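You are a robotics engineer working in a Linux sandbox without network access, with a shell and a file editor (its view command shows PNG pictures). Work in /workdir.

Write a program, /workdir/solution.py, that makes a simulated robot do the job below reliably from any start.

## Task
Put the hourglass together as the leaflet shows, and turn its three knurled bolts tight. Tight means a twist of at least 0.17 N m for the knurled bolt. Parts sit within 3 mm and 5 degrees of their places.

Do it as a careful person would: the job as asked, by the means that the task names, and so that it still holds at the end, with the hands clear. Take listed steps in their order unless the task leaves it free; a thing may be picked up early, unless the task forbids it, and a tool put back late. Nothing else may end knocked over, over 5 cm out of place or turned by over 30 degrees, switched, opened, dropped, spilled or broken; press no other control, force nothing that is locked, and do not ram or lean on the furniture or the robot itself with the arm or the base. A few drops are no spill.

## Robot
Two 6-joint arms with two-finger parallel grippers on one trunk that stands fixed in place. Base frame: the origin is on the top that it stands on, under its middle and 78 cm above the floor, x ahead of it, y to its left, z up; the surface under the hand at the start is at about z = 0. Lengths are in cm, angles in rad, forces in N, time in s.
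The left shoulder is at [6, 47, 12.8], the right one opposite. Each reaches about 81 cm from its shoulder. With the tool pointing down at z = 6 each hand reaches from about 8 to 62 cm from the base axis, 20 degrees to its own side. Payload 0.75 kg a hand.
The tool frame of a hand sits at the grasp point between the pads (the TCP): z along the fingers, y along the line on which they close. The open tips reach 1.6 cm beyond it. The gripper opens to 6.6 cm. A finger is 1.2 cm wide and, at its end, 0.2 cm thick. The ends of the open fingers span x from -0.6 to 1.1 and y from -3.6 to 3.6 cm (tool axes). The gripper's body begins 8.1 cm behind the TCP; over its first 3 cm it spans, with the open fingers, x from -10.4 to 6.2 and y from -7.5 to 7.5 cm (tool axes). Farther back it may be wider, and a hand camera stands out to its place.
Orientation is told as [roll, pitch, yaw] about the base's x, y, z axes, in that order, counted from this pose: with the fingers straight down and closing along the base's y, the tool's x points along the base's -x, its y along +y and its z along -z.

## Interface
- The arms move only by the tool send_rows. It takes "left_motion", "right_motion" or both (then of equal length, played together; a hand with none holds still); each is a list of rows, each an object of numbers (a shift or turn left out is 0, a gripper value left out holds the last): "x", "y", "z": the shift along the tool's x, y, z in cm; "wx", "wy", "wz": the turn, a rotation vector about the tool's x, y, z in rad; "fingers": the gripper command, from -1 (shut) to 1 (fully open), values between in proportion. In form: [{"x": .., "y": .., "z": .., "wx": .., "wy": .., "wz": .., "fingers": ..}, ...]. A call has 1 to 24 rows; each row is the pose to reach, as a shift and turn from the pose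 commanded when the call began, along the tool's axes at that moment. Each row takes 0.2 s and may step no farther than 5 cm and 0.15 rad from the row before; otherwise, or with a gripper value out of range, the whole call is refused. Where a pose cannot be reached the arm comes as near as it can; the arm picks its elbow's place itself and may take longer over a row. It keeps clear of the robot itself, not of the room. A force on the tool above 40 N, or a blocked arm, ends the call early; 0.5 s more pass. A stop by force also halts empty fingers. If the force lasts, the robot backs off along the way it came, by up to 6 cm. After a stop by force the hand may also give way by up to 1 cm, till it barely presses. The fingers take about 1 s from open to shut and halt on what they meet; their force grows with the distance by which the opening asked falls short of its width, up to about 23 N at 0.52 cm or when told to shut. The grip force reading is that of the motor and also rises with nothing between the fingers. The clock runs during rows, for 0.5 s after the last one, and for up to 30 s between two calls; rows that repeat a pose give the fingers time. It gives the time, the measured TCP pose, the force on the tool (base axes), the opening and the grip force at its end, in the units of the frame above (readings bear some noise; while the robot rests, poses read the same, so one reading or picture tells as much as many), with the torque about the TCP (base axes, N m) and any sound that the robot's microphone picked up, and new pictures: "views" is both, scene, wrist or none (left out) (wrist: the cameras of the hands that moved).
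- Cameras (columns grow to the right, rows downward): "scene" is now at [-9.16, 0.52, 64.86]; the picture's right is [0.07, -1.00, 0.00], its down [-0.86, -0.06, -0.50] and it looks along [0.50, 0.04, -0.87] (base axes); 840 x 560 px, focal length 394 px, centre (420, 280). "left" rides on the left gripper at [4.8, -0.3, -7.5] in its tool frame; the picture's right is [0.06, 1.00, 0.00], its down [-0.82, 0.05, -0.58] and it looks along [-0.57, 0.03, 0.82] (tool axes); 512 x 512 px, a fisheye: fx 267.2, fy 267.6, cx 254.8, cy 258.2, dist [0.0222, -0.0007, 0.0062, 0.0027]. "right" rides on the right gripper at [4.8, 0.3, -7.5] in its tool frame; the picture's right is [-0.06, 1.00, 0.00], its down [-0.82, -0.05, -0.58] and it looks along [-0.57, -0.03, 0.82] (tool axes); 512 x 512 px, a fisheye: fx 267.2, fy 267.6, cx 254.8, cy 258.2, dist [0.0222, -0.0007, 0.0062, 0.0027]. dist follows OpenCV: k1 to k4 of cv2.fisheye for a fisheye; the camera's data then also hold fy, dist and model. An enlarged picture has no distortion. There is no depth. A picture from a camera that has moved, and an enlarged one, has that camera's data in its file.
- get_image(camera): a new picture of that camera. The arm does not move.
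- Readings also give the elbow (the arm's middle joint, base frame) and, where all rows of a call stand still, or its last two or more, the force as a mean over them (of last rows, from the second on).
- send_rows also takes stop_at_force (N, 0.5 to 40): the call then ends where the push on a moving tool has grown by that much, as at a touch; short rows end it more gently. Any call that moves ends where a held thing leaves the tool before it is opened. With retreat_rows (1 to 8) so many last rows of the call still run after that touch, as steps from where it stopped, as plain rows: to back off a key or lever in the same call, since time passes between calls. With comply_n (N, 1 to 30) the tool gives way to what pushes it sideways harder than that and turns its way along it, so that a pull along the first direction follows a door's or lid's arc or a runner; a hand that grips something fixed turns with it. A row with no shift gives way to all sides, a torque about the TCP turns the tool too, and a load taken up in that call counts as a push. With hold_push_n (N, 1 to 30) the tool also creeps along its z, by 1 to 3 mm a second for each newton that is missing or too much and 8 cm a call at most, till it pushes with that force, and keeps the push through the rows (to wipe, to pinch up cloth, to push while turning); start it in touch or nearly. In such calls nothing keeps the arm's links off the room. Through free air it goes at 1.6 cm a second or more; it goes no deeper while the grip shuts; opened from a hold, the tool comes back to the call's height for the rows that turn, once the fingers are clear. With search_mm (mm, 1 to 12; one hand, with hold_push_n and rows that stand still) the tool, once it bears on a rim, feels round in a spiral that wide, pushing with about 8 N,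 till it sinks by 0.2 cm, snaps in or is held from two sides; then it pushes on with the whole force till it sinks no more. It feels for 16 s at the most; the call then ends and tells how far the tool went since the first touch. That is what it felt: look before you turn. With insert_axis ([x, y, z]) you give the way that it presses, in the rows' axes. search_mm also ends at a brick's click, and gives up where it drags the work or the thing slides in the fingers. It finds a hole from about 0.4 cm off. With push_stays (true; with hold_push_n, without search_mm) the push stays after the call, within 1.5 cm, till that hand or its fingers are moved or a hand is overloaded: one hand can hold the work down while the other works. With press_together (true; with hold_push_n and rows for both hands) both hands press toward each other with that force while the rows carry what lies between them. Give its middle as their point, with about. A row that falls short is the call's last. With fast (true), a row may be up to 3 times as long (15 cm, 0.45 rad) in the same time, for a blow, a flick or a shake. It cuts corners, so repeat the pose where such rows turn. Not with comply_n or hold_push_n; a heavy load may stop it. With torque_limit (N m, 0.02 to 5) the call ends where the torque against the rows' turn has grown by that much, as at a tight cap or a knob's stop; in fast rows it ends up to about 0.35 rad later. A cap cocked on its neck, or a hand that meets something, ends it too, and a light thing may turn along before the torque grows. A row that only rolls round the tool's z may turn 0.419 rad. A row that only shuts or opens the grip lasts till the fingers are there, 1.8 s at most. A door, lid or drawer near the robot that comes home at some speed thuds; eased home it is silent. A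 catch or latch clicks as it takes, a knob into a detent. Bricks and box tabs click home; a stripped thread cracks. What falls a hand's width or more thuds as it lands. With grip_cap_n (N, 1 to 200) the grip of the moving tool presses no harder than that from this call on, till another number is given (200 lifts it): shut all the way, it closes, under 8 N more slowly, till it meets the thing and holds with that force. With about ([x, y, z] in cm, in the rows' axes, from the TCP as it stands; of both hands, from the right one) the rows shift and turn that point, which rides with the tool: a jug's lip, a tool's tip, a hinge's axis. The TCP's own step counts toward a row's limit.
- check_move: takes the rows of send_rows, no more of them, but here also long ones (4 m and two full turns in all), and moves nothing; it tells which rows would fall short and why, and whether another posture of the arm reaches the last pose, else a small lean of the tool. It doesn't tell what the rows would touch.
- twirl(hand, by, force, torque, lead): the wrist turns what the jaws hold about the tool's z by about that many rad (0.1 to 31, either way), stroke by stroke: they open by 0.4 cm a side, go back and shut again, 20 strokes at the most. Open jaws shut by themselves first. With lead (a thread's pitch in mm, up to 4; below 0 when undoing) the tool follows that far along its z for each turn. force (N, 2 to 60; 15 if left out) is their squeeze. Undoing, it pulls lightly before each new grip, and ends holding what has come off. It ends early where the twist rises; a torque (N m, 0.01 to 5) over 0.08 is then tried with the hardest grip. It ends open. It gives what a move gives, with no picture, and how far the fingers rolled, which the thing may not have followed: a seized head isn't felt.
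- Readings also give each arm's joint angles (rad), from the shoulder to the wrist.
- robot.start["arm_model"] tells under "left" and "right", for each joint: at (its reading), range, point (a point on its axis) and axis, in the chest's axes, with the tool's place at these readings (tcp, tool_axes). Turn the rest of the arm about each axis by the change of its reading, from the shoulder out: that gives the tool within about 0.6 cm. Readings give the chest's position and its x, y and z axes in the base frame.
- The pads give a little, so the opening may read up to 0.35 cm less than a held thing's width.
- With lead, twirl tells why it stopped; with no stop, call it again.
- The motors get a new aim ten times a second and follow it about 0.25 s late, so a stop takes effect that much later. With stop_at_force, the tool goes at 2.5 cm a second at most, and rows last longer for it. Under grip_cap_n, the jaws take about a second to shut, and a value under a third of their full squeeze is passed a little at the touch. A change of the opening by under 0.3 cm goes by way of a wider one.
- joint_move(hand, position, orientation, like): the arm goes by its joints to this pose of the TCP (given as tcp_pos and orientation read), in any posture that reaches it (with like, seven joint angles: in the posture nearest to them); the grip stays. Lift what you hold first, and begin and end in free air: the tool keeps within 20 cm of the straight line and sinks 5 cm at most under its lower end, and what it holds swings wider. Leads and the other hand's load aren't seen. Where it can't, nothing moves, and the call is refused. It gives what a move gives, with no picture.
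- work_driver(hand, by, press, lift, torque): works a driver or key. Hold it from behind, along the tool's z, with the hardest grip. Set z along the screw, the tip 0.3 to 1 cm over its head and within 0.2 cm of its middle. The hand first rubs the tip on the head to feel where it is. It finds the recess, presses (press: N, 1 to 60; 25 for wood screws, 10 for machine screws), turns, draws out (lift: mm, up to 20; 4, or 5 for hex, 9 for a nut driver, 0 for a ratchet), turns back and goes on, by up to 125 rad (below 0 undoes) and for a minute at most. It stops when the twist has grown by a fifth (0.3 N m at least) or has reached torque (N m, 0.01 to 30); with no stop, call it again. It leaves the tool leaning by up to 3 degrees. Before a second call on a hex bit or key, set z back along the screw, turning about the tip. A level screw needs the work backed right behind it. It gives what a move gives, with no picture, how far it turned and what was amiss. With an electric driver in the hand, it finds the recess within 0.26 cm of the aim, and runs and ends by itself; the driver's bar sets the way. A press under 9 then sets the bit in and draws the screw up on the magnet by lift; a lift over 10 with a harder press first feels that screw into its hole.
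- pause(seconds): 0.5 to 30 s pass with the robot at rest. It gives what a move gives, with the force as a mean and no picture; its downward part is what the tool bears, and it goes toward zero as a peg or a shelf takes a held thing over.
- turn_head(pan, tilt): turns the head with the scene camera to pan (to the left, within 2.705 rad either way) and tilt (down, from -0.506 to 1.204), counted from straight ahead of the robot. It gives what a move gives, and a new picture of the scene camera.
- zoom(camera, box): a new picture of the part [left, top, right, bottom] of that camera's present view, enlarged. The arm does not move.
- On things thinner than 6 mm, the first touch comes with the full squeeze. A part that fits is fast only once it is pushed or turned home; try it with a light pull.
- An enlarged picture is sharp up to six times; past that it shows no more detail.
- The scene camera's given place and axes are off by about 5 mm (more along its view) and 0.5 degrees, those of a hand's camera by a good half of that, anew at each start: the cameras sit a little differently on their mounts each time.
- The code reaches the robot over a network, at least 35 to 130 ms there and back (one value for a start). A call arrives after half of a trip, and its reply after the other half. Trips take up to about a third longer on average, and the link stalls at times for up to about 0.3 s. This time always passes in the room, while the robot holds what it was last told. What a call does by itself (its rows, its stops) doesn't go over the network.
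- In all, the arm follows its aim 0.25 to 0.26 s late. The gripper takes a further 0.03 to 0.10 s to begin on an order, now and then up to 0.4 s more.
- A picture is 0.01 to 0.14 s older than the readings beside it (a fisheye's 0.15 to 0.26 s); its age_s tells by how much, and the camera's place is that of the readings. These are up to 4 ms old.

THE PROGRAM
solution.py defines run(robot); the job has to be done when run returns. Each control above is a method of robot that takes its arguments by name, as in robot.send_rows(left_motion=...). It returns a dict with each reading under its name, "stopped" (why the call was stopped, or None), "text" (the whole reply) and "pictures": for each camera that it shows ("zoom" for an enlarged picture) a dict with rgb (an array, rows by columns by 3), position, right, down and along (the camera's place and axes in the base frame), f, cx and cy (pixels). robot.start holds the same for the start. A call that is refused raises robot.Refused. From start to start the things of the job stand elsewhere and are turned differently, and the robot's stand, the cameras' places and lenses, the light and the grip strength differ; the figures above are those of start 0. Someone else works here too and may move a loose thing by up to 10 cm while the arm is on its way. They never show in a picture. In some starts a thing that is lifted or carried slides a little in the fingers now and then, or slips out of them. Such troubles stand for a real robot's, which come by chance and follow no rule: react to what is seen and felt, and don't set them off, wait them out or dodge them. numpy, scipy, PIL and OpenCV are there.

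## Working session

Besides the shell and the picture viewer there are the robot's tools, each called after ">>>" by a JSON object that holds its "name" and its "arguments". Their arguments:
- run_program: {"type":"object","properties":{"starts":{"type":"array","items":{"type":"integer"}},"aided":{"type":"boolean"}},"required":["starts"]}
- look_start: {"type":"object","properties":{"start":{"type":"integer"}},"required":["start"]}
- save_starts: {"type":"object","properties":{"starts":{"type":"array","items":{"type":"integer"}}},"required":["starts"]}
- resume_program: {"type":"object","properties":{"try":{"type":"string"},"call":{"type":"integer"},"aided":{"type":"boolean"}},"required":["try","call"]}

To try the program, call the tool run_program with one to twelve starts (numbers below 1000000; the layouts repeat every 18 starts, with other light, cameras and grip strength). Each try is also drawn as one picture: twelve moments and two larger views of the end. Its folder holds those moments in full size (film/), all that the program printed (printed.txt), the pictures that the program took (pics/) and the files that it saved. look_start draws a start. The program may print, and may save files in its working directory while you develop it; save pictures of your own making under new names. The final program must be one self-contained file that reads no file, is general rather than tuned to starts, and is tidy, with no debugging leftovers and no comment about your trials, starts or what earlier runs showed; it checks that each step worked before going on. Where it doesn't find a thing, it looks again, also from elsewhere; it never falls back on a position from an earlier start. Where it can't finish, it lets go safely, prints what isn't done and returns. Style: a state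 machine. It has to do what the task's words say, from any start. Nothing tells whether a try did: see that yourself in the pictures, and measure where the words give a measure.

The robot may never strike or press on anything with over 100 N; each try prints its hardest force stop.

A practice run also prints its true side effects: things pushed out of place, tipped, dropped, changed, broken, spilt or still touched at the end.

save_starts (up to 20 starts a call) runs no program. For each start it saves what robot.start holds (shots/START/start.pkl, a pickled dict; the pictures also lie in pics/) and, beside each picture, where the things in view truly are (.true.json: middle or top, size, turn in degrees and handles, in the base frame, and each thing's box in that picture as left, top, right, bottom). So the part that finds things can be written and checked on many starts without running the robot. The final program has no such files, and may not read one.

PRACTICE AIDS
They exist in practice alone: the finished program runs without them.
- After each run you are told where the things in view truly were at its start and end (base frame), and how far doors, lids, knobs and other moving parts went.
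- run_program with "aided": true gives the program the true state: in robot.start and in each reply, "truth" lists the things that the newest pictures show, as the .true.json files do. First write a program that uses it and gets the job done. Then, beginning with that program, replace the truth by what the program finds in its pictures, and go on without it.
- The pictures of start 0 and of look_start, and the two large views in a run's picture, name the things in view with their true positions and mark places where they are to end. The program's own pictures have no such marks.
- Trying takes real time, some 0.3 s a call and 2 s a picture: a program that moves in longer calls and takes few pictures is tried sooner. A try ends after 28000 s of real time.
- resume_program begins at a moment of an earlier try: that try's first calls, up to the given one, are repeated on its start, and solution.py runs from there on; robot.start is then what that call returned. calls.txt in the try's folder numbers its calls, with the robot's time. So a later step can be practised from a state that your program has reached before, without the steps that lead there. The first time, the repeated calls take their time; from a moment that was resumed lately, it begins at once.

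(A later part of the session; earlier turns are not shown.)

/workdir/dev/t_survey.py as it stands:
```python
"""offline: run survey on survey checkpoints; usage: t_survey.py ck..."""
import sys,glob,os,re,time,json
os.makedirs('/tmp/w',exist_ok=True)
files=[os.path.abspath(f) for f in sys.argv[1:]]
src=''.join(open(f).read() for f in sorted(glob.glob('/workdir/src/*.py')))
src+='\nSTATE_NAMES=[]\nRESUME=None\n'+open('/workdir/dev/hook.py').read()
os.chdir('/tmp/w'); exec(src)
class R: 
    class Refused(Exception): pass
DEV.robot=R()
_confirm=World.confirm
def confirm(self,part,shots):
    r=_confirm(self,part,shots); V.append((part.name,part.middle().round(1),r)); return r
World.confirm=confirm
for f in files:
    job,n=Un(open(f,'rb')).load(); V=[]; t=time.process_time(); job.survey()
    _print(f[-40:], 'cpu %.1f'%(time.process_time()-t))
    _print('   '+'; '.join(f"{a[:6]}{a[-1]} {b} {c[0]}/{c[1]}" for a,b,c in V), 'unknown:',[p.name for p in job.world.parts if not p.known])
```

```bash
cd /workdir; grep -h "STATE peck" runs/023_start*/log.txt | cut -c1-80; awk '/STATE peck/{c++} c>=1&&c<=4' runs/023_start4/log.txt | grep -v "see . \(pillar\|base\)" | cut -c1-185 | head -90
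```

```text
[153 266s] STATE peck step 1 cpu 26 left sand glass 1
[448 673s] STATE peck step 8 cpu 59 right knurled bolt 3
[192 288s] STATE peck step 3 cpu 24 left pillar 1
[69 120s] STATE peck step 0 cpu 11 left cork ring 1
[277 400s] STATE peck step 4 cpu 31 left pillar 3
[299 425s] STATE peck step 4 cpu 33 left pillar 3
[333 467s] STATE peck step 4 cpu 35 left pillar 3
[408 561s] STATE peck step 5 cpu 42 left pillar 1
[430 585s] STATE peck step 5 cpu 44 left pillar 1
[449 605s] STATE peck step 5 cpu 45 left pillar 1
[466 622s] STATE peck step 5 cpu 46 left pillar 1
[112 196s] STATE peck step 1 cpu 27 left sand glass 1
[171 274s] STATE peck step 2 cpu 32 left cork ring 2
[322 484s] STATE peck step 5 cpu 47 left pillar 1
[152 239s] STATE peck step 2 cpu 21 right cork ring 1
[338 506s] STATE peck step 6 cpu 45 right top plate 1
[69 120s] STATE peck step 0 cpu 11 left cork ring 1
[70 122s]   inch l want [0.  0.  0.3] got [-0.11  0.19 -0.06] daim [  0. -35.   0.   0.   4.   0.] dq [ 0. -1.  1.  0.  8. -0.] F -0.6 off 0.064 h -0.01
[71 123s]   inch l want [0.  0.  0.3] got [ 0.05 -0.05  0.05] daim [ 0. -6.  0.  0.  3.  0.] dq [-2. -1. -0.  3. -2. -2.] F -0.3 off 0.060 h 0.04
[72 124s]   inch l want [0.  0.  0.3] got [-0.05  0.13  0.01] daim [ 0. -6.  0.  0.  3.  0.] dq [ 0. -1.  0. -1.  7.  0.] F -1.7 off 0.094 h 0.05
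[73 126s]   inch l want [0.  0.  0.3] got [0.06 0.04 0.21] daim [ 0. -6.  0.  0.  3.  0.] dq [-0. -3. -2. -3.  5.  2.] F -1.8 off 0.119 h 0.26
[74 126s]   see l cork ring 1: True n 81 sup 0.91 sur 0.6 dbt 0.8 off [-0.01 -0.   -0.01] [-0.002 -0.001  0.   ] 
[75 126s]   see r cork ring 1: True n 59 sup 0.97 sur 1.2 dbt 1.2 off [0.01 0.   0.03] [0.002 0.004 0.   ] 
[75 126s]   MISS [-0.002  0.127  0.943] lean [ 0.011 -0.01 ]  True
[75 126s] STATE centre step 0 cpu 11 left cork ring 1
[76 128s]   inch l want [ 0.   -0.13 -0.04] got [-0.07 -0.15  0.12] daim [ 0.  0.  0.  2. -6.  0.] dq [-0. -1. -1.  7. -3. -0.] F -1.8 off 0.078 h 0.36
[77 129s]   inch l want [ 0.07  0.02 -0.16] got [ 0.22  0.01 -0.03] daim [ 0. 32.  0. -5. -2.  0.] dq [  0.  -2.   5. -13. -10.   3.] F -0.5 off 0.144 h 0.33
[78 130s]   inch l want [-0.14  0.01 -0.13] got [-0.17 -0.06 -0.03] daim [ 0.  2.  0.  7.  3. -2.] dq [-1.  0.  0. 12.  0. -2.] F -0.2 off 0.069 h 0.31
[79 130s]   see l cork ring 1: True n 82 sup 0.87 sur 0.5 dbt 0.8 off [ 0.   -0.   -0.01] [-0.001 -0.002  0.   ] 
[80 130s]   see r cork ring 1: True n 60 sup 0.85 sur 1.0 dbt 1.1 off [ 0.01 -0.    0.02] [0.002 0.004 0.   ] 
[80 130s]   MISS [-0.035 -0.092  1.016] lean [0.015 0.003]  True
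[81 132s]   inch l want [ 0.04  0.09 -0.12] got [-0.04  0.08 -0.01] daim [ 0.  2.  0. -5.  2.  0.] dq [ 0.  1. -3. -1.  8. -3.] F -0.4 off 0.072 h 0.30
[82 132s]   see l cork ring 1: True n 82 sup 0.85 sur 0.5 dbt 0.8 off [-0.   -0.   -0.01] [-0.001 -0.002  0.   ] 
[83 132s]   see r cork ring 1: True n 61 sup 0.93 sur 1.0 dbt 1.0 off [0.01 0.   0.01] [0.003 0.004 0.   ] 
[83 132s]   MISS [-0.068  0.004  0.985] lean [ 0.018 -0.004]  True
[83 132s] STATE enter step 0 cpu 12 left cork ring 1
[84 134s]   inch l want [ 0.07 -0.01 -0.25] got [ 0.14 -0.03  0.  ] daim [ 0.  5.  0. -3. -5.  0.] dq [  2.  -0.   1. -14.  -6.   7.] F 0.8 off 0.080 h 0.29
[85 136s]   inch l want [-0.08  0.02 -0.25] got [-0.09 -0.06 -0.01] daim [0. 5. 0. 4. 0. 0.] dq [-0.  0.  0.  6. -2.  0.] F 1.0 off 0.086 h 0.27
[86 137s]   inch l want [ 0.01  0.09 -0.25] got [ 0.16  0.07 -0.23] daim [ 0.  5.  0. -4.  0.  0.] dq [-5.  4.  1.  5. -4. -8.] F -0.1 off 0.146 h 0.04
[87 138s]   inch l want [-0.14  0.02 -0.25] got [-0.08 -0.01 -0.13] daim [ 0.  5.  0.  7.  0. -2.] dq [ 0.  3. -2.  3.  3.  0.] F 1.1 off 0.068 h -0.09
[88 140s]   inch l want [-0.06  0.02 -0.25] got [-0.12  0.06 -0.46] daim [0. 5. 0. 2. 0. 0.] dq [ 1. 10. -4.  1.  6. -0.] F 0.1 off 0.065 h -0.55
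[89 140s]   see l cork ring 1: True n 54 sup 0.81 sur 0.5 dbt 0.8 off [ 0.  0. -0.] [-0.001 -0.002  0.   ] 
[90 140s]   see r cork ring 1: True n 26 sup 0.92 sur 0.5 dbt 1.1 off [ 0.   -0.01 -0.01] [ 0.001  0.    -0.   ] (wide 0.92)
[90 140s]   MISS [-0.049  0.028  0.142] lean [ 0.022 -0.014]  True
[90 140s] STATE insert step 0 cpu 12 left cork ring 1
[91 142s]   move l n=3 tip [27.94 -2.5   2.72] err [-0.   -0.07 -0.02] dq [ 1.  3. -4. -2.  2. -3.] F [ 0.7 -0.1  5.6] gap 3.99 33.1
[92 142s]   see l cork ring 1: True n 55 sup 0.75 sur 0.5 dbt 0.8 off [ 0.    0.01 -0.  ] [-0.001 -0.002 -0.   ] (wide 0.80)
[93 142s]   see r cork ring 1: True n 26 sup 0.96 sur 0.4 dbt 1.0 off [ 0.   -0.01  0.  ] [ 0.001  0.    -0.   ] (wide 0.96)
[93 142s]   MISS [-0.016 -0.061 -0.023] lean [-0.004 -0.004]  True
[93 142s] STATE release step 0 cpu 13 left cork ring 1
[94 144s]   NEWPOS dark cork ring [28.  -2.4  2.6] yaw 104.0 tilt 0
[94 144s]   fingers l 5.40 -> 5.4 f 0.3 shift [-0.1  -0.04  0.02]
[95 147s]   move l n=5 tip [27.6  -2.66  5.6 ] err [-0.23 -0.12 -0.38] dq [ 4.  9. -4.  1.  1. -5.] F [-0.1  1.8 -2. ] gap 5.4 0.0
[96 147s]   see l cork ring 1: True n 83 sup 0.83 sur 1.1 dbt 2.5 off [-0.05 -0.02 -0.02] [-0.012 -0.002 -0.   ] 
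[97 147s]   see r cork ring 1: True n 59 sup 0.83 sur 1.1 dbt 1.5 off [-0.   -0.02 -0.03] [ 0.005 -0.002 -0.   ] 
[97 147s]   MISS [-0.019 -0.05  -0.043] lean [-0.008  0.003]  True
[97 147s] STATE accept step 0 cpu 13 left cork ring 1
[97 147s] STATE choose step 0 cpu 13 left cork ring 1
[98 147s]   grasp left sand glass 1 tool z [ 0.29 -0.08 -0.96] q [ 0.36 -0.08  2.07 -0.08  0.85  0.1 ]
[98 147s] STATE approach step 1 cpu 13 left sand glass 1
[100 156s]   move r n=32 tip [ 28.21 -36.63  25.43] err [-0.18 -0.18 -0.16] dq [ 0. -7. 10. -4. -0.  3.] F [-1.9 -1.3 -1.4] gap 6.6 0.1
[102 163s]   move l n=24 tip [41.1  34.91 13.67] err [ 0.06 -0.02 -0.17] dq [ 0.  4.  1. -1. -5.  1.] F [ 0.3 -0.1  0.2] gap 4.19 0.1
[103 163s]   see l sand glass 1: True n 242 sup 0.82 sur 1.5 dbt 2.2 off [0.04 0.02 0.13] [ 0.    -0.003 -0.001] 
[104 165s]   move l n=2 tip [41.11 34.96 12.11] err [0.09 0.05 0.03] dq [ 0.  4. -6. -5.  6.  3.] F [0.6 0.4 1.9] gap 4.19 0.1
[105 165s]   see l sand glass 1: True n 243 sup 0.84 sur 1.0 dbt 1.1 off [ 0.01 -0.02  0.06] [-0.001 -0.002 -0.   ] 
[106 167s]   move l n=2 tip [41.02 34.92 10.67] err [0.02 0.02 0.13] dq [-0. -3. -1. -1.  2.  4.] F [-0.9  0.6 -0.7] gap 4.19 0.1
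[107 167s]   see l sand glass 1: True n 231 sup 0.87 sur 0.6 dbt 1.2 off [ 0.02 -0.01  0.03] [-0.001 -0.002  0.   ] 
[107 167s] STATE grip step 1 cpu 14 left sand glass 1
[108 168s]   fingers l 0.00 -> 2.28 f 33.0 shift [ 0.   -0.08  0.  ]
[109 171s]   move l n=4 tip [41.05 34.95 12.84] err [ 0.03  0.11 -0.34] dq [-3.  9.  0. -1. -0. -3.] F [ 0.8  0.  -1.5] gap 2.28 32.8
[109 171s] STATE carry step 1 cpu 14 left sand glass 1
[110 171s]   see l sand glass 1: True n 205 sup 0.86 sur 1.2 dbt 3.9 off [ 0.02 -0.11  0.05] [ 0.004 -0.013  0.   ] 
[113 179s]   move l n=28 tip [27.73 -2.7  15.72] err [-0.26 -0.11 -0.27] dq [ 5.  6. -2.  1.  3.  4.] F [ 2.4 -4.1  0.7] gap 2.28 32.6
[114 184s]   move r n=18 tip [ 15.11 -11.78  19.76] err [-0.16  0.01 -0.33] dq [5. 8. 0. 1. 4. 8.] F [ 1.  -1.3 -0.6] gap 6.6 0.1
[115 184s]   see l sand glass 1: True n 179 sup 0.75 sur 0.5 dbt 1.6 off [-0.01  0.01 -0.  ] [0.002 0.001 0.   ] 
[116 184s]   see r sand glass 1: True n 210 sup 0.64 sur 1.7 dbt 1.3 off [ 0.04 -0.   -0.01] [-0.001 -0.    -0.   ] (wide 0.78)
[116 184s]   MISS [-0.258 -0.092  2.897] lean [ 0.001 -0.006]  True
[116 184s] STATE align step 1 cpu 15 left sand glass 1
[117 186s]   inch l want [ 0.26  0.09 -0.7 ] got [ 0.21 -0.01 -0.32] daim [ 0. 38.  0. -7. -4.  0.] dq [ 0.  6.  1. -6. -6. -1.] F -1.0 off 0.105 h 1.48
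[118 187s]   inch l want [ 0.04  0.1  -0.38] got [ 0.08  0.04 -0.2 ] daim [ 0.  7.  0. -2.  0.  0.] dq [-0.  2.  4. -3. -4.  1.] F 1.3 off 0.067 h 1.28
[119 187s]   see l sand glass 1: True n 179 sup 0.77 sur 0.3 dbt 1.5 off [-0.01  0.    0.  ] [ 0.001  0.    -0.   ] 
[120 187s]   see r sand glass 1: True n 220 sup 0.77 sur 1.9 dbt 14.5 off [-0.02 -0.34  0.11] [ 0.021 -0.007 -0.   ] JOLT from 0.61
[120 187s]   MISS [-0.102 -0.208  2.494] lean [-0.027 -0.021]  True
[120 187s] STATE centre step 1 cpu 15 left sand glass 1
[121 189s]   inch l want [ 0.1   0.21 -0.4 ] got [-0.03  0.19 -0.4 ] daim [ 0.  7.  0. -4.  6.  0.] dq [ 0.  3.  7. -2. -2. -1.] F 0.5 off 0.129 h 0.99
[122 191s]   inch l want [ 0.13  0.01 -0.4 ] got [ 0.06  0.16 -0.65] daim [ 0.  8.  0. -3. -5.  0.] dq [-0. 14. -4. -3.  4. -0.] F -0.8 off 0.160 h 0.34
[123 192s]   inch l want [ 0.07 -0.15 -0.14] got [ 0.05 -0.1  -0.04] daim [ 0.  3.  0.  0. -5.  0.] dq [ 1.  1. -0. -1. -4.  1.] F -0.4 off 0.046 h 0.29
[124 192s]   see l sand glass 1: True n 186 sup 0.76 sur 1.7 dbt 16.0 off [ 0.01  0.33 -0.09] [-0.019  0.006  0.   ] JOLT from 0.46
[125 192s]   see r sand glass 1: True n 232 sup 0.68 sur 1.8 dbt 1.3 off [ 0.04 -0.01 -0.05] [-0.001 -0.001  0.004] (wide 0.80)
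[125 192s]   MISS [0.138 0.196 1.25 ] lean [-0.007 -0.032]  True
[126 194s]   inch l want [-0.14 -0.2   0.05] got [-0.15 -0.21 -0.15] daim [ 0.  0.  0.  7. -3.  0.] dq [-0.  3.  1.  8. -6. -1.] F -0.9 off 0.018 h -0.00
[127 196s]   inch l want [0.01 0.01 0.2 ] got [-0.08  0.11  0.  ] daim [  0. -33.   0.   0.   3.   0.] dq [ 1.  1. -2. -0.  7.  1.] F -2.4 off 0.138 h 0.00
[128 197s]   inch l want [ 0.09 -0.1   0.2 ] got [ 0.14 -0.06  0.11] daim [ 0. -3.  0. -3. -4.  0.] dq [ 0. -2.  0. -4. -3. -0.] F -0.9 off 0.058 h 0.11
[129 197s]   see l sand glass 1: True n 186 sup 0.75 sur 0.5 dbt 1.5 off [-0.01  0.01  0.01] [ 0.     0.002 -0.   ] 
[130 197s]   see r sand glass 1: True n 232 sup 0.68 sur 1.6 dbt 1.2 off [ 0.03 -0.   -0.01] [-0.001 -0.001  0.   ] (wide 0.77)
[130 197s]   MISS [0.057 0.024 1.201] lean [-0.004 -0.029]  True
[130 197s] STATE enter step 1 cpu 16 left sand glass 1
[131 199s]   inch l want [-0.06 -0.03 -0.25] got [-0.04 -0.09  0.05] daim [ 0. 34.  0.  3. -1.  0.] dq [-1. -0. -1.  4. -1. -2.] F -0.9 off 0.067 h 0.15
[132 200s]   inch l want [-0.02  0.07 -0.25] got [ 0.   -0.13 -0.2 ] daim [0. 5. 0. 0. 0. 0.] dq [ 1.  4. -0.  0. -5.  3.] F -1.1 off 0.197 h -0.05
[133 202s]   inch l want [-0.02  0.2  -0.25] got [ 0.1   0.23 -0.15] daim [ 0.  4.  0. -3.  5.  0.] dq [ 0.  3. -0. -7.  5.  0.] F 0.3 off 0.124 h -0.20
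[134 203s]   inch l want [-0.12 -0.04 -0.25] got [-0.11 -0.1  -0.22] daim [ 0.  5.  0.  5. -3.  0.] dq [-1.  3.  2.  7. -5. -3.] F 0.8 off 0.063 h -0.43
[135 203s]   see l sand glass 1: True n 193 sup 0.74 sur 0.4 dbt 1.4 off [-0.01  0.    0.  ] [-0.     0.001 -0.   ] 
[136 203s]   see r sand glass 1: True n 213 sup 0.77 sur 1.2 dbt 1.1 off [ 0.02 -0.   -0.01] [-0.    -0.002 -0.   ] 
[136 203s]   MISS [ 0.013 -0.08   0.691] lean [ 0.002 -0.031]  True
[136 203s] STATE insert step 1 cpu 16 left sand glass 1
[137 207s]   move l n=7 tip [28.15 -2.69 12.86] err [ 0.16 -0.16  0.02] dq [ -3.   7. -12.   5.   4.  -7.] F [ 1.3 -2.2  1. ] gap 2.28 33.3
```

```bash
cd /workdir; python3 dev/t_survey.py runs/023_start*/ck/00*_survey.pkl | cut -c1-700
```

```text
rkdir/runs/023_start1/ck/0029_survey.pkl cpu 5.6
   top pl1 [45.3 -3.5  0.6] 5/0; pillar1 [27.3 19.6  8.2] 4/1; pillar2 [39.3 18.   8.1] 5/0; pillar3 [33.2 18.8  8.2] 5/0; knurle1 [ 26.7 -16.9   8.5] 5/0; knurle2 [ 14.8 -15.4   8.5] 5/0; knurle3 [ 20.8 -16.2   8.5] 5/0; sand g1 [18.5 30.6  5.5] 4/0; cork r1 [17.3 11.8  0.8] 5/0; cork r2 [36.4 31.3  0.8] 5/0 unknown: []
kdir/runs/023_start10/ck/0032_survey.pkl cpu 5.3
   top pl1 [43.   3.9  0.6] 5/0; pillar1 [16.2 20.5  8.2] 4/1; pillar2 [28.7 21.1  8.2] 5/0; pillar3 [22.7 20.9  8.2] 5/0; knurle1 [ 38.2 -16.7   8.5] 5/0; knurle2 [ 26.2 -16.    8.6] 5/0; knurle3 [ 32.3 -16.3   8.5] 4/1; sand g1 [16.1 34.1  5.6] 5/0; cork r1 [45.4 14.6  0.8] 5/0; cork r2 [38.9 25.5  0.8] 5/0 unknown: []
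kdir/runs/023_start12/ck/0029_survey.pkl cpu 6.2
   top pl1 [44.2 -3.   0.6] 5/0; pillar1 [34.1 18.6  8.2] 5/0; pillar2 [46.2 18.3  8.2] 5/0; pillar3 [40.1 18.4  8.2] 5/0; knurle1 [ 25.4 -15.7   8.5] 5/0; knurle2 [ 14.5 -20.8   8.5] 3/2; knurle3 [ 20.  -18.2   8.5] 5/0; sand g1 [16.6  2.6  5.8] 5/0; cork r1 [25.5 13.5  0.8] 5/0; cork r2 [34.8 34.2  0.8] 5/0 unknown: []
kdir/runs/023_start13/ck/0032_survey.pkl cpu 6.0
   top pl1 [ 44.8 -10.5   0.6] 5/0; pillar1 [25.2 13.9  8.2] 4/1; pillar2 [37.  15.9  8.1] 5/0; pillar3 [31.  15.   8.2] 5/0; knurle1 [ 26.  -21.7   8.5] 5/0; knurle2 [ 32.  -20.4   8.5] 5/0; knurle3 [ 20.1 -22.9   8.6] 5/0; sand g1 [32.  24.4  5.6] 5/0; cork r1 [15.3  7.9  0.9] 5/0; cork r2 [ 12.5 -14.6   0.9] 5/0 unknown: []
rkdir/runs/023_start3/ck/0032_survey.pkl cpu 6.8
   top pl1 [44.9 -4.1  0.6] 5/0; pillar1 [27.8 14.6  8.1] 5/0; pillar2 [33.7 15.   8.2] 5/0; pillar3 [39.7 15.4  8.1] 5/0; knurle1 [ 28.8 -25.2   8.5] 4/1; knurle2 [ 40.5 -22.7   8.5] 3/2; knurle3 [ 34.5 -24.2   8.5] 5/0; sand g1 [15.5  6.3  5.8] 5/0; cork r1 [ 14.6 -10.4   0.9] 5/0; cork r2 [41.7 25.9  0.8] 5/0 unknown: []
rkdir/runs/023_start4/ck/0029_survey.pkl cpu 7.5
   top pl1 [ 44.5 -11.8   0.6] 5/0; pillar1 [29.1 23.3  8.2] 5/0; pillar2 [38.7 15.9  8.2] 5/0; pillar3 [33.9 19.6  8.2] 5/0; knurle1 [ 26.9 -17.    8.5] 5/0; knurle2 [ 15.1 -19.3   8.6] 4/1; knurle3 [ 21.  -18.2   8.5] 5/0; sand g1 [40.9 35.1  5.7] 5/0; cork r1 [ 7.2 13.   0.9] 5/0; cork r2 [25.3 32.9  0.8] 5/0 unknown: []
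rkdir/runs/023_start6/ck/0032_survey.pkl cpu 19.9
   top pl1 [43.3 -7.9  0.6] 5/0; pillar1 [43.4 17.1  8.1] 5/0; pillar2 [31.1 15.3  8.2] 5/0; pillar3 [37.1 16.2  8.2] 5/0; knurle1 [ 38.2 -23.4   8.6] 4/1; knurle2 [ 32.4 -24.7   8.5] 2/3; knurle2 [ 26.6 -26.    8.5] 5/0; knurle3 [ 41.  -29.    8.5] 1/4; knurle3 [ 32.6 -24.6   8.5] 2/3; knurle3 [ 36.7 -35.3   2.4] 1/4; knurle3 [ 44.  -33.    2.4] 0/5; knurle3 [ 35.6 -32.4   2.4] 1/4; knurle3 [ 48.7 -31.4   2.4] 2/3; knurle3 [ 44.7 -34.    0.8] 0/5; knurle3 [ 45.3 -36.3   2.4] 2/3; sand g1 [13.5 26.   5.7] 5/0; cork r1 [21.2 15.5  0.9] 5/0; cork r2 [34.9 29.8  0.8] 5/0 unknown: ['knurled bolt 3']
rkdir/runs/023_start8/ck/0029_survey.pkl cpu 7.7
   top pl1 [47.4 -0.3  0.6] 5/0; pillar1 [36.5 20.4  8.2] 5/0; pillar2 [24.4 21.2  8.1] 3/2; pillar3 [30.4 20.9  8.1] 5/0; knurle1 [ 30.7 -14.1   8.5] 5/0; knurle2 [ 24.9 -15.5   8.5] 5/0; knurle3 [ 19.  -16.8   8.5] 5/0; sand g1 [15.6 -2.6  5.9] 5/0; cork r1 [14.5 20.6  0.9] 5/0; cork r2 [29.1 29.9  0.8] 4/1 unknown: []
rkdir/runs/023_start9/ck/0032_survey.pkl cpu 6.4
   top pl1 [ 44.8 -19.3   0.6] 5/0; pillar1 [25.4 14.2  8.2] 5/0; pillar2 [37.4 15.7  8.1] 5/0; pillar3 [31.3 15.   8.2] 5/0; knurle1 [ 33.5 -22.    8.5] 4/1; knurle2 [ 27.6 -20.7   8.5] 5/0; knurle3 [ 21.7 -19.5   8.5] 5/0; sand g1 [13.8  3.4  5.7] 5/0; cork r1 [46.4  2.4  0.8] 5/0; cork r2 [45.5 25.   0.8] 5/0 unknown: []
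```

```bash
cd /workdir; ls; wc -l src/*.py dev/*.py; df -h /workdir | tail -1
```

```text
dev
pics
runs
shots
solution.py
src
start0
   110 src/a_head.py
   163 src/b_shapes.py
   229 src/c_fit.py
    75 src/c_kinds.py
   128 src/d_belief.py
   285 src/e_arm.py
   278 src/f_world.py
   249 src/g_plan.py
   499 src/h_job.py
    11 dev/build.py
    25 dev/draw.py
     5 dev/dv.py
    32 dev/e1.py
    45 dev/e2.py
    27 dev/e3.py
    23 dev/e4.py
   149 dev/hook.py
    13 dev/mont.py
     4 dev/ov.py
    17 dev/rect.py
    42 dev/t_plan.py
    18 dev/t_survey.py
    27 dev/t_tight.py
    12 dev/x_cmd.py
    23 dev/x_fric.py
    16 dev/x_inch.py
    19 dev/x_jump.py
    18 dev/x_noise.py
    48 dev/x_noplate.py
    77 dev/x_tight.py
    39 dev/x_turn.py
    27 dev/xkin.py
    79 dev/xlib.py
  2812 total
/dev/vda        252G  9.1G   73G  12% /
```

```bash
cd /workdir; cat src/a_head.py src/b_shapes.py src/c_kinds.py
```

```text
"""Assembles the hourglass: cork ring, sand glass, cork ring, three pillars, top plate, three bolts.

Parts are found in the scene camera and located by fitting their outlines to the pictures of the
scene camera and the hand cameras. A state machine runs through the leaflet's steps; each step is
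checked before the next one begins. Lengths are in cm, angles in rad.
"""
import copy
import itertools
import math
from collections import namedtuple

import cv2
import numpy as np
from scipy.spatial.transform import Rotation

UP = np.array([0.0, 0.0, 1.0])


# ---------------------------------------------------------------------------- rigid motions

def rot_x(a):
    c, s = math.cos(a), math.sin(a)
    return np.array([[1, 0, 0], [0, c, -s], [0, s, c]])


def rot_y(a):
    c, s = math.cos(a), math.sin(a)
    return np.array([[c, 0, s], [0, 1, 0], [-s, 0, c]])


def rot_z(a):
    c, s = math.cos(a), math.sin(a)
    return np.array([[c, -s, 0], [s, c, 0], [0, 0, 1]])


def rot_vec(w):
    return cv2.Rodrigues(np.array(w, float))[0]


def vec_of(R):
    return Rotation.from_matrix(R[:3, :3]).as_rotvec()


def pose(p=(0, 0, 0), R=None):
    T = np.eye(4)
    T[:3, 3] = p
    if R is not None:
        T[:3, :3] = R
    return T


def inverse(T):
    return pose(-T[:3, :3].T @ T[:3, 3], T[:3, :3].T)


def apply(T, P):
    return np.asarray(P, float) @ T[:3, :3].T + T[:3, 3]


def shifted(T, d):
    return pose(T[:3, 3] + d, T[:3, :3])


def twist(x):
    """The small motion with shift x[:3] and rotation vector x[3:]."""
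    return pose(x[:3], rot_vec(x[3:6]))


def untwist(T):
    return np.r_[T[:3, 3], vec_of(T)]


def norm(v):
    return float(np.linalg.norm(v))


def unit(v):
    return v / np.maximum(np.linalg.norm(v, axis=-1, keepdims=True), 1e-12)


def wrap(a, period=2 * math.pi):
    return (a + period / 2) % period - period / 2


def turn_onto(a, b):
    """The shortest rotation that takes direction a to direction b."""
    axis = np.cross(a, b)
    return rot_vec(unit(axis) * math.atan2(norm(axis), a @ b))


def lean(T):
    return math.acos(np.clip(T[2, 2], -1, 1))


def heading(T):
    return math.atan2(T[1, 0], T[0, 0])

def ramp(value, zero, one):
    return np.clip((value - zero) / (one - zero), 0, 1)


def circle(radius, height, count):
    return [(radius * math.cos(a), radius * math.sin(a), height)
            for a in np.linspace(0, 2 * math.pi, count, False)]


class Trouble(Exception):
    """Something did not go as expected; the state machine decides what to do about it."""



# ---------------------------------------------------------------------------- shapes of the parts

OUTLINE, CREASE, HOLE, CLEAR = 0, 1, 2, 3


class Lathe:
    """A solid of revolution. Its profile (radius, height) runs from the bottom outward and up."""

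    def __init__(self, profile, creases=(), holes=(), skip=(), spacing=0.2):
        self.profile = np.array(profile, float)
        step = unit(np.diff(self.profile, axis=0))
        self.normals = np.c_[step[:, 1], -step[:, 0]]
        self.creases, self.holes, self.skip, self.spacing = creases, holes, skip, spacing
        self.radius = self.profile[:, 0].max()
        self.height = self.profile[:, 1].max()

    def edges(self, eye):
        """Edge points seen from eye, with their tangents, outward directions and kinds."""
        found = []
        closed = np.allclose(self.profile[0], self.profile[-1])
        count = len(self.normals)
        for i in range(0 if closed else 1, count):
            r, z = self.profile[i]
            a, b = self.normals[i - 1], self.normals[i]
            if i in self.skip or a[0] * b[1] - a[1] * b[0] < 1e-6:
                continue
            phi = np.linspace(0, 2 * math.pi, max(36 if i in self.holes else 20, int(2 * math.pi * r / self.spacing)), False)
            out = np.c_[np.cos(phi), np.sin(phi), 0 * phi]
            reach, rise = out @ eye - r, eye[2] - z
            front_a, front_b = a[0] * reach + a[1] * rise > 0, b[0] * reach + b[1] * rise > 0
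            keep = front_a != front_b
            kind = np.where(keep, OUTLINE, CREASE)
            side = out * (a[0] + b[0]) + UP * (a[1] + b[1])
            if i in self.holes:
                kind, side = kind * 0 + HOLE, -out
            if i in self.creases or i in self.holes:
                keep = front_a | front_b
            found.append(np.c_[out * r + UP * z, np.cross(UP, out), side, kind][keep])
        rho, toward = math.hypot(eye[0], eye[1]), math.atan2(eye[1], eye[0])
        for (r0, z0), (r1, z1), n in zip(self.profile, self.profile[1:], self.normals):
            if n[0] < 0.2:
                continue
            c = (r0 - n[1] * (eye[2] - z0) / n[0]) / max(rho, 1e-6)
            steps = int(math.hypot(r1 - r0, z1 - z0) / self.spacing)
            if abs(c) >= 1 or steps < 1:
                continue
            t = (np.arange(steps)[:, None] + 0.5) / steps
            for phi in (toward + math.acos(c), toward - math.acos(c)):
                out = np.array([math.cos(phi), math.sin(phi), 0])
                a, b = out * r0 + UP * z0, out * r1 + UP * z1
                rest = np.r_[unit(b - a), out * n[0] + UP * n[1], OUTLINE]
                found.append(np.c_[a + t * (b - a), np.tile(rest, (steps, 1))])
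        return np.vstack(found)

    def hides(self, P, eye):
        """Which of the points P the solid hides from eye."""
        d = unit(eye - P)
        far = np.linalg.norm(eye - P, axis=1)
        hidden = np.zeros(len(P), bool)
        dd, pd, pp = (d[:, :2] ** 2).sum(1), (P[:, :2] * d[:, :2]).sum(1), (P[:, :2] ** 2).sum(1)
        with np.errstate(divide="ignore", invalid="ignore"):
            for (r0, z0), (r1, z1) in zip(self.profile, self.profile[1:]):
                if abs(z1 - z0) < 1e-6:
                    t = (z0 - P[:, 2]) / d[:, 2]
                    rr = pp + 2 * t * pd + t * t * dd
                    hidden |= (t > 0.05) & (t < far) & ((rr - r0 * r0) * (rr - r1 * r1) < 0)
                    continue
                k = (r1 - r0) / (z1 - z0)
                r, dr = r0 + k * (P[:, 2] - z0), k * d[:, 2]
                a, b, c = dd - dr * dr, pd - r * dr, pp - r * r
                root = np.sqrt(b * b - a * c)
                for t in ((-b - root) / a, (-b + root) / a):
                    z = P[:, 2] + t * d[:, 2]
                    hidden |= (t > 0.05) & (t < far) & ((z - z0) * (z - z1) < 0)
        return hidden


class Prism:
    """A flat polygon, counter-clockwise, raised to a height."""

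    def __init__(self, corners, height, spacing=0.25):
        self.corners, self.height = np.array(corners, float), height
        self.sides = np.roll(self.corners, -1, axis=0) - self.corners
        rows = []
        for a, side in zip(self.corners, self.sides):
            steps = max(1, round(norm(side) / spacing))
            for t in (np.arange(steps) + 0.5) / steps:
                along = unit(side)
                rows.append([*(a + t * side), 0, *along, 0, along[1], -along[0], 0, OUTLINE])
        self.rim = np.array(rows)

    def edges(self, eye):
        facing = ((eye - self.rim[:, :3]) * self.rim[:, 6:9]).sum(1) > 0
        top, bottom = self.rim.copy(), self.rim.copy()
        top[:, 2], top[:, 8], bottom[:, 8] = self.height, 1, -1
        return np.vstack([top[facing != (eye[2] > self.height)], bottom[facing != (eye[2] < 0)]])

    def hides(self, P, eye):
        d = eye - P
        rel = self.corners[None] - P[:, None, :2]
        with np.errstate(divide="ignore", invalid="ignore"):
            det = d[:, None, 0] * self.sides[:, 1] - d[:, None, 1] * self.sides[:, 0]
            t = (rel[..., 0] * self.sides[:, 1] - rel[..., 1] * self.sides[:, 0]) / det
            s = (rel[..., 0] * d[:, None, 1] - rel[..., 1] * d[:, None, 0]) / det
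            z = P[:, None, 2] + t * d[:, None, 2]
            crossing = (s >= 0) & (s < 1)
            hidden = (crossing & (t > 0.003) & (t < 1) & (z > 0) & (z < self.height)).any(1)
            for level in (0, self.height):
                at = (level - P[:, 2]) / d[:, 2]
                inside = (crossing & (t > at[:, None])).sum(1) % 2 == 1
                hidden |= inside & (at > 0.003) & (at < 1)
        return hidden


class Drilled:
    """A solid with three holes in its top, on the circle of the pillars."""

    def __init__(self, solid, hole_radius):
        self.solid, self.height, self.hole_radius = solid, solid.height, hole_radius
        phi = np.linspace(0, 2 * math.pi, 24, False)
        out = np.c_[np.cos(phi), np.sin(phi), 0 * phi]
        self.rims = np.vstack([np.c_[seat + UP * self.height + out * hole_radius, np.cross(UP, out),
                                     -out, 0 * phi + HOLE] for seat in SEATS])

    def edges(self, eye):
        return np.vstack([self.solid.edges(eye), self.rims[:len(self.rims) * int(eye[2] > self.height)]])

    def hides(self, P, eye):
        top = P + (eye - P) * ((self.height - P[:, 2]) / (eye[2] - P[:, 2]))[:, None]
        off = np.maximum(*(np.linalg.norm(Q[:, None, :2] - SEATS[:, :2], axis=-1) for Q in (P, top)))
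        return self.solid.hides(P, eye) & (off.min(1) > self.hole_radius - 0.05)


class Vessel:
    """A clear solid with an opaque filling."""

    def __init__(self, wall, filling):
        self.wall, self.filling, self.height = wall, filling, wall.height

    def edges(self, eye):
        wall = self.wall.edges(eye)
        wall = wall[~self.wall.hides(wall[:, :3] + 0.02 * unit(wall[:, 6:9]), eye)]
        wall[:, 9] = CLEAR
        return np.vstack([self.filling.edges(eye), wall])

    def hides(self, P, eye):
        return self.filling.hides(P, eye)


def mirrored(half, height):
    return half + [(r, height - z) for r, z in reversed(half) if z < height / 2]


def threefold(points):
    return np.vstack([np.array(points) @ rot_z(k * THIRD).T for k in range(3)])


THIRD = 2 * math.pi / 3
SEAT_RADIUS = 4.61
SEATS = threefold([(SEAT_RADIUS, 0, 0)])


# ---------------------------------------------------------------------------- the kinds of parts

# Where the fingertips hold a part (a point in its frame), its width there, how far the fingers open
# for it, the tool's pitches to choose from, and how high it must rise to come off its stand.
Grip = namedtuple("Grip", "point width opening pitches rise")


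class Kind:
    """What is known of a kind of part. Its frame has the origin under its middle and z along its axis.

    hull lists cylinders (x, y, radius, bottom, top) that enclose it; inside and outside are points
    that show, and do not show, its material; level is the height at which it is laid out.
    """

    def __init__(self, name, shape, material, hull, inside, outside, level=0.0, grip=None, turned=True):
        self.name, self.shape, self.material, self.hull = name, shape, material, np.array(hull, float)
        self.stencil, self.inside = np.vstack([inside, outside]), len(inside)
        self.level, self.grip, self.turned, self.middle = level, grip, turned, UP * shape.height / 2
        self.screen = shape.wall if isinstance(shape, Vessel) else shape
        balls = []
        for x, y, radius, bottom, top in hull:
            size = min(radius, (top - bottom) / 2, 1.3)
            for z in np.linspace(bottom + size, top - size, 1 + math.ceil((top - bottom - 2 * size) / 1.3)):
                balls += [(x + a, y + b, z, size) for a, b, _ in circle(radius - size, 0, 8 if radius > size else 1)]
        self.balls = np.array(balls)


def plate_outline():
    end = [(SEAT_RADIUS + 1.53 * math.cos(a), 1.53 * math.sin(a), 0) for a in np.radians(range(-90, 91, 30))]
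    return threefold([(2.0, -1.5, 0)] + end + [(2.0, 1.5, 0)])[:, :2]


BASE = Kind(
    "base",
    Drilled(Lathe([(0, 0), (6.4, 0), (6.4, 2.19), (6.1, 2.5), (2.128, 2.5), (2.128, 1.8), (0, 1.8)],
                  creases=(2,), holes=(4,), skip=(1,), spacing=0.3), 0.58),
    marble, [(0, 0, 6.4, 0, 2.5)], circle(3.3, 2.5, 4) + circle(5.6, 2.5, 8), circle(8.2, 1.2, 12), turned=False)
RING = Kind(
    "cork ring",
    Lathe([(1.23, 0), (1.98, 0), (2.1, 0.12), (2.1, 1.58), (1.98, 1.7), (1.23, 1.7), (1.23, 0)]),
    cork, [(0, 0, 2.1, 0, 1.7)], circle(1.66, 1.7, 8), circle(3.3, 0.85, 8),
    grip=Grip((0, 0, 0.9), 4.2, 5.8, (0.1, 0.2, 0.3), 1.5))
GLASS = Kind(
    "sand glass",
    Vessel(Lathe(mirrored([(0, 0), (1.05, 0), (1.19, 0.14), (1.19, 1.1), (1.62, 1.1), (2.35, 1.75), (2.5, 2.55),
                           (2.28, 3.4), (1.55, 4.45), (0.35, 5.6)], 11.2)),
           Lathe([(0, 0.1), (1.07, 0.1), (1.07, 1.2), (1.55, 1.2), (2.24, 1.8), (2.38, 2.46), (0, 3.75)])),
    sand, [(0, 0, 1.2, 0, 11.2), (0, 0, 2.5, 1.3, 9.9)], circle(1.4, 2.6, 6), circle(3.7, 2.4, 8),
    grip=Grip((0, 0, 10.25), 2.38, 4.2, (0.1, 0.2, 0.3), 2.2))
PILLAR = Kind(
    "pillar",
    Lathe(mirrored([(0.32, 0), (0.41, 0), (0.538, 0.14), (0.538, 0.7), (0.888, 0.7), (0.888, 1.92), (0.735, 2.21),
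                    (0.888, 2.5)], 13.1) + [(0.32, 0)], holes=(15,), skip=(0,)),
    walnut, [(0, 0, 0.9, 0, 13.1)], [(0, 0, z) for z in np.linspace(1, 12.3, 8)],
    [(x, 0, z) for x in (-1.9, 1.9) for z in (2, 5, 8, 11)], level=1.6,
    grip=Grip((0, 0, 9.8), 1.78, 3.4, (0.35, 0.5), 3.6))
PLATE = Kind(
    "top plate",
    Drilled(Prism(plate_outline(), 1.2), 0.625),
    walnut, [(0, 0, 2.5, 0, 1.2)] + [(x, y, 1.6, 0, 1.2) for x, y, _ in SEATS],
    threefold([(1.5, 0, 1.2), (3.2, 0, 1.2), (5.0, 0.95, 1.2), (5.0, -0.95, 1.2)]),
    threefold([(-4.2, 0, 0.6), (4.4, 3.2, 0.6), (4.4, -3.2, 0.6), (7.5, 0, 0.6)]),
    grip=Grip((3.1, 0, 0.25), 3.0, 4.8, (0.1, 0.2, 0.3), 1.5), turned=False)
BOLT = Kind(
    "knurled bolt",
    Lathe([(0, 0), (0.245, 0), (0.245, 14.25), (1.13, 14.25), (1.235, 14.36), (1.235, 15.72), (1.1, 15.85),
           (0, 15.85)]),
    brass, [(0, 0, 0.3, 0, 14.3), (0, 0, 1.25, 14.25, 15.85)],
    circle(0.6, 15.3, 4) + [(0, 0, z) for z in (5, 7.5, 10, 12.5)], circle(2.5, 15, 6), level=0.6,
    grip=Grip((0, 0, 14.4), 2.47, 4.2, (0.65, 0.55, 0.4), 4.6))

# Where the tool stands on a bolt to turn it, and its rise and pitch when it waits above.
HEAD_GRIP, HEAD_HOVER = UP * 16.2, (3.5, 0.15)
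```

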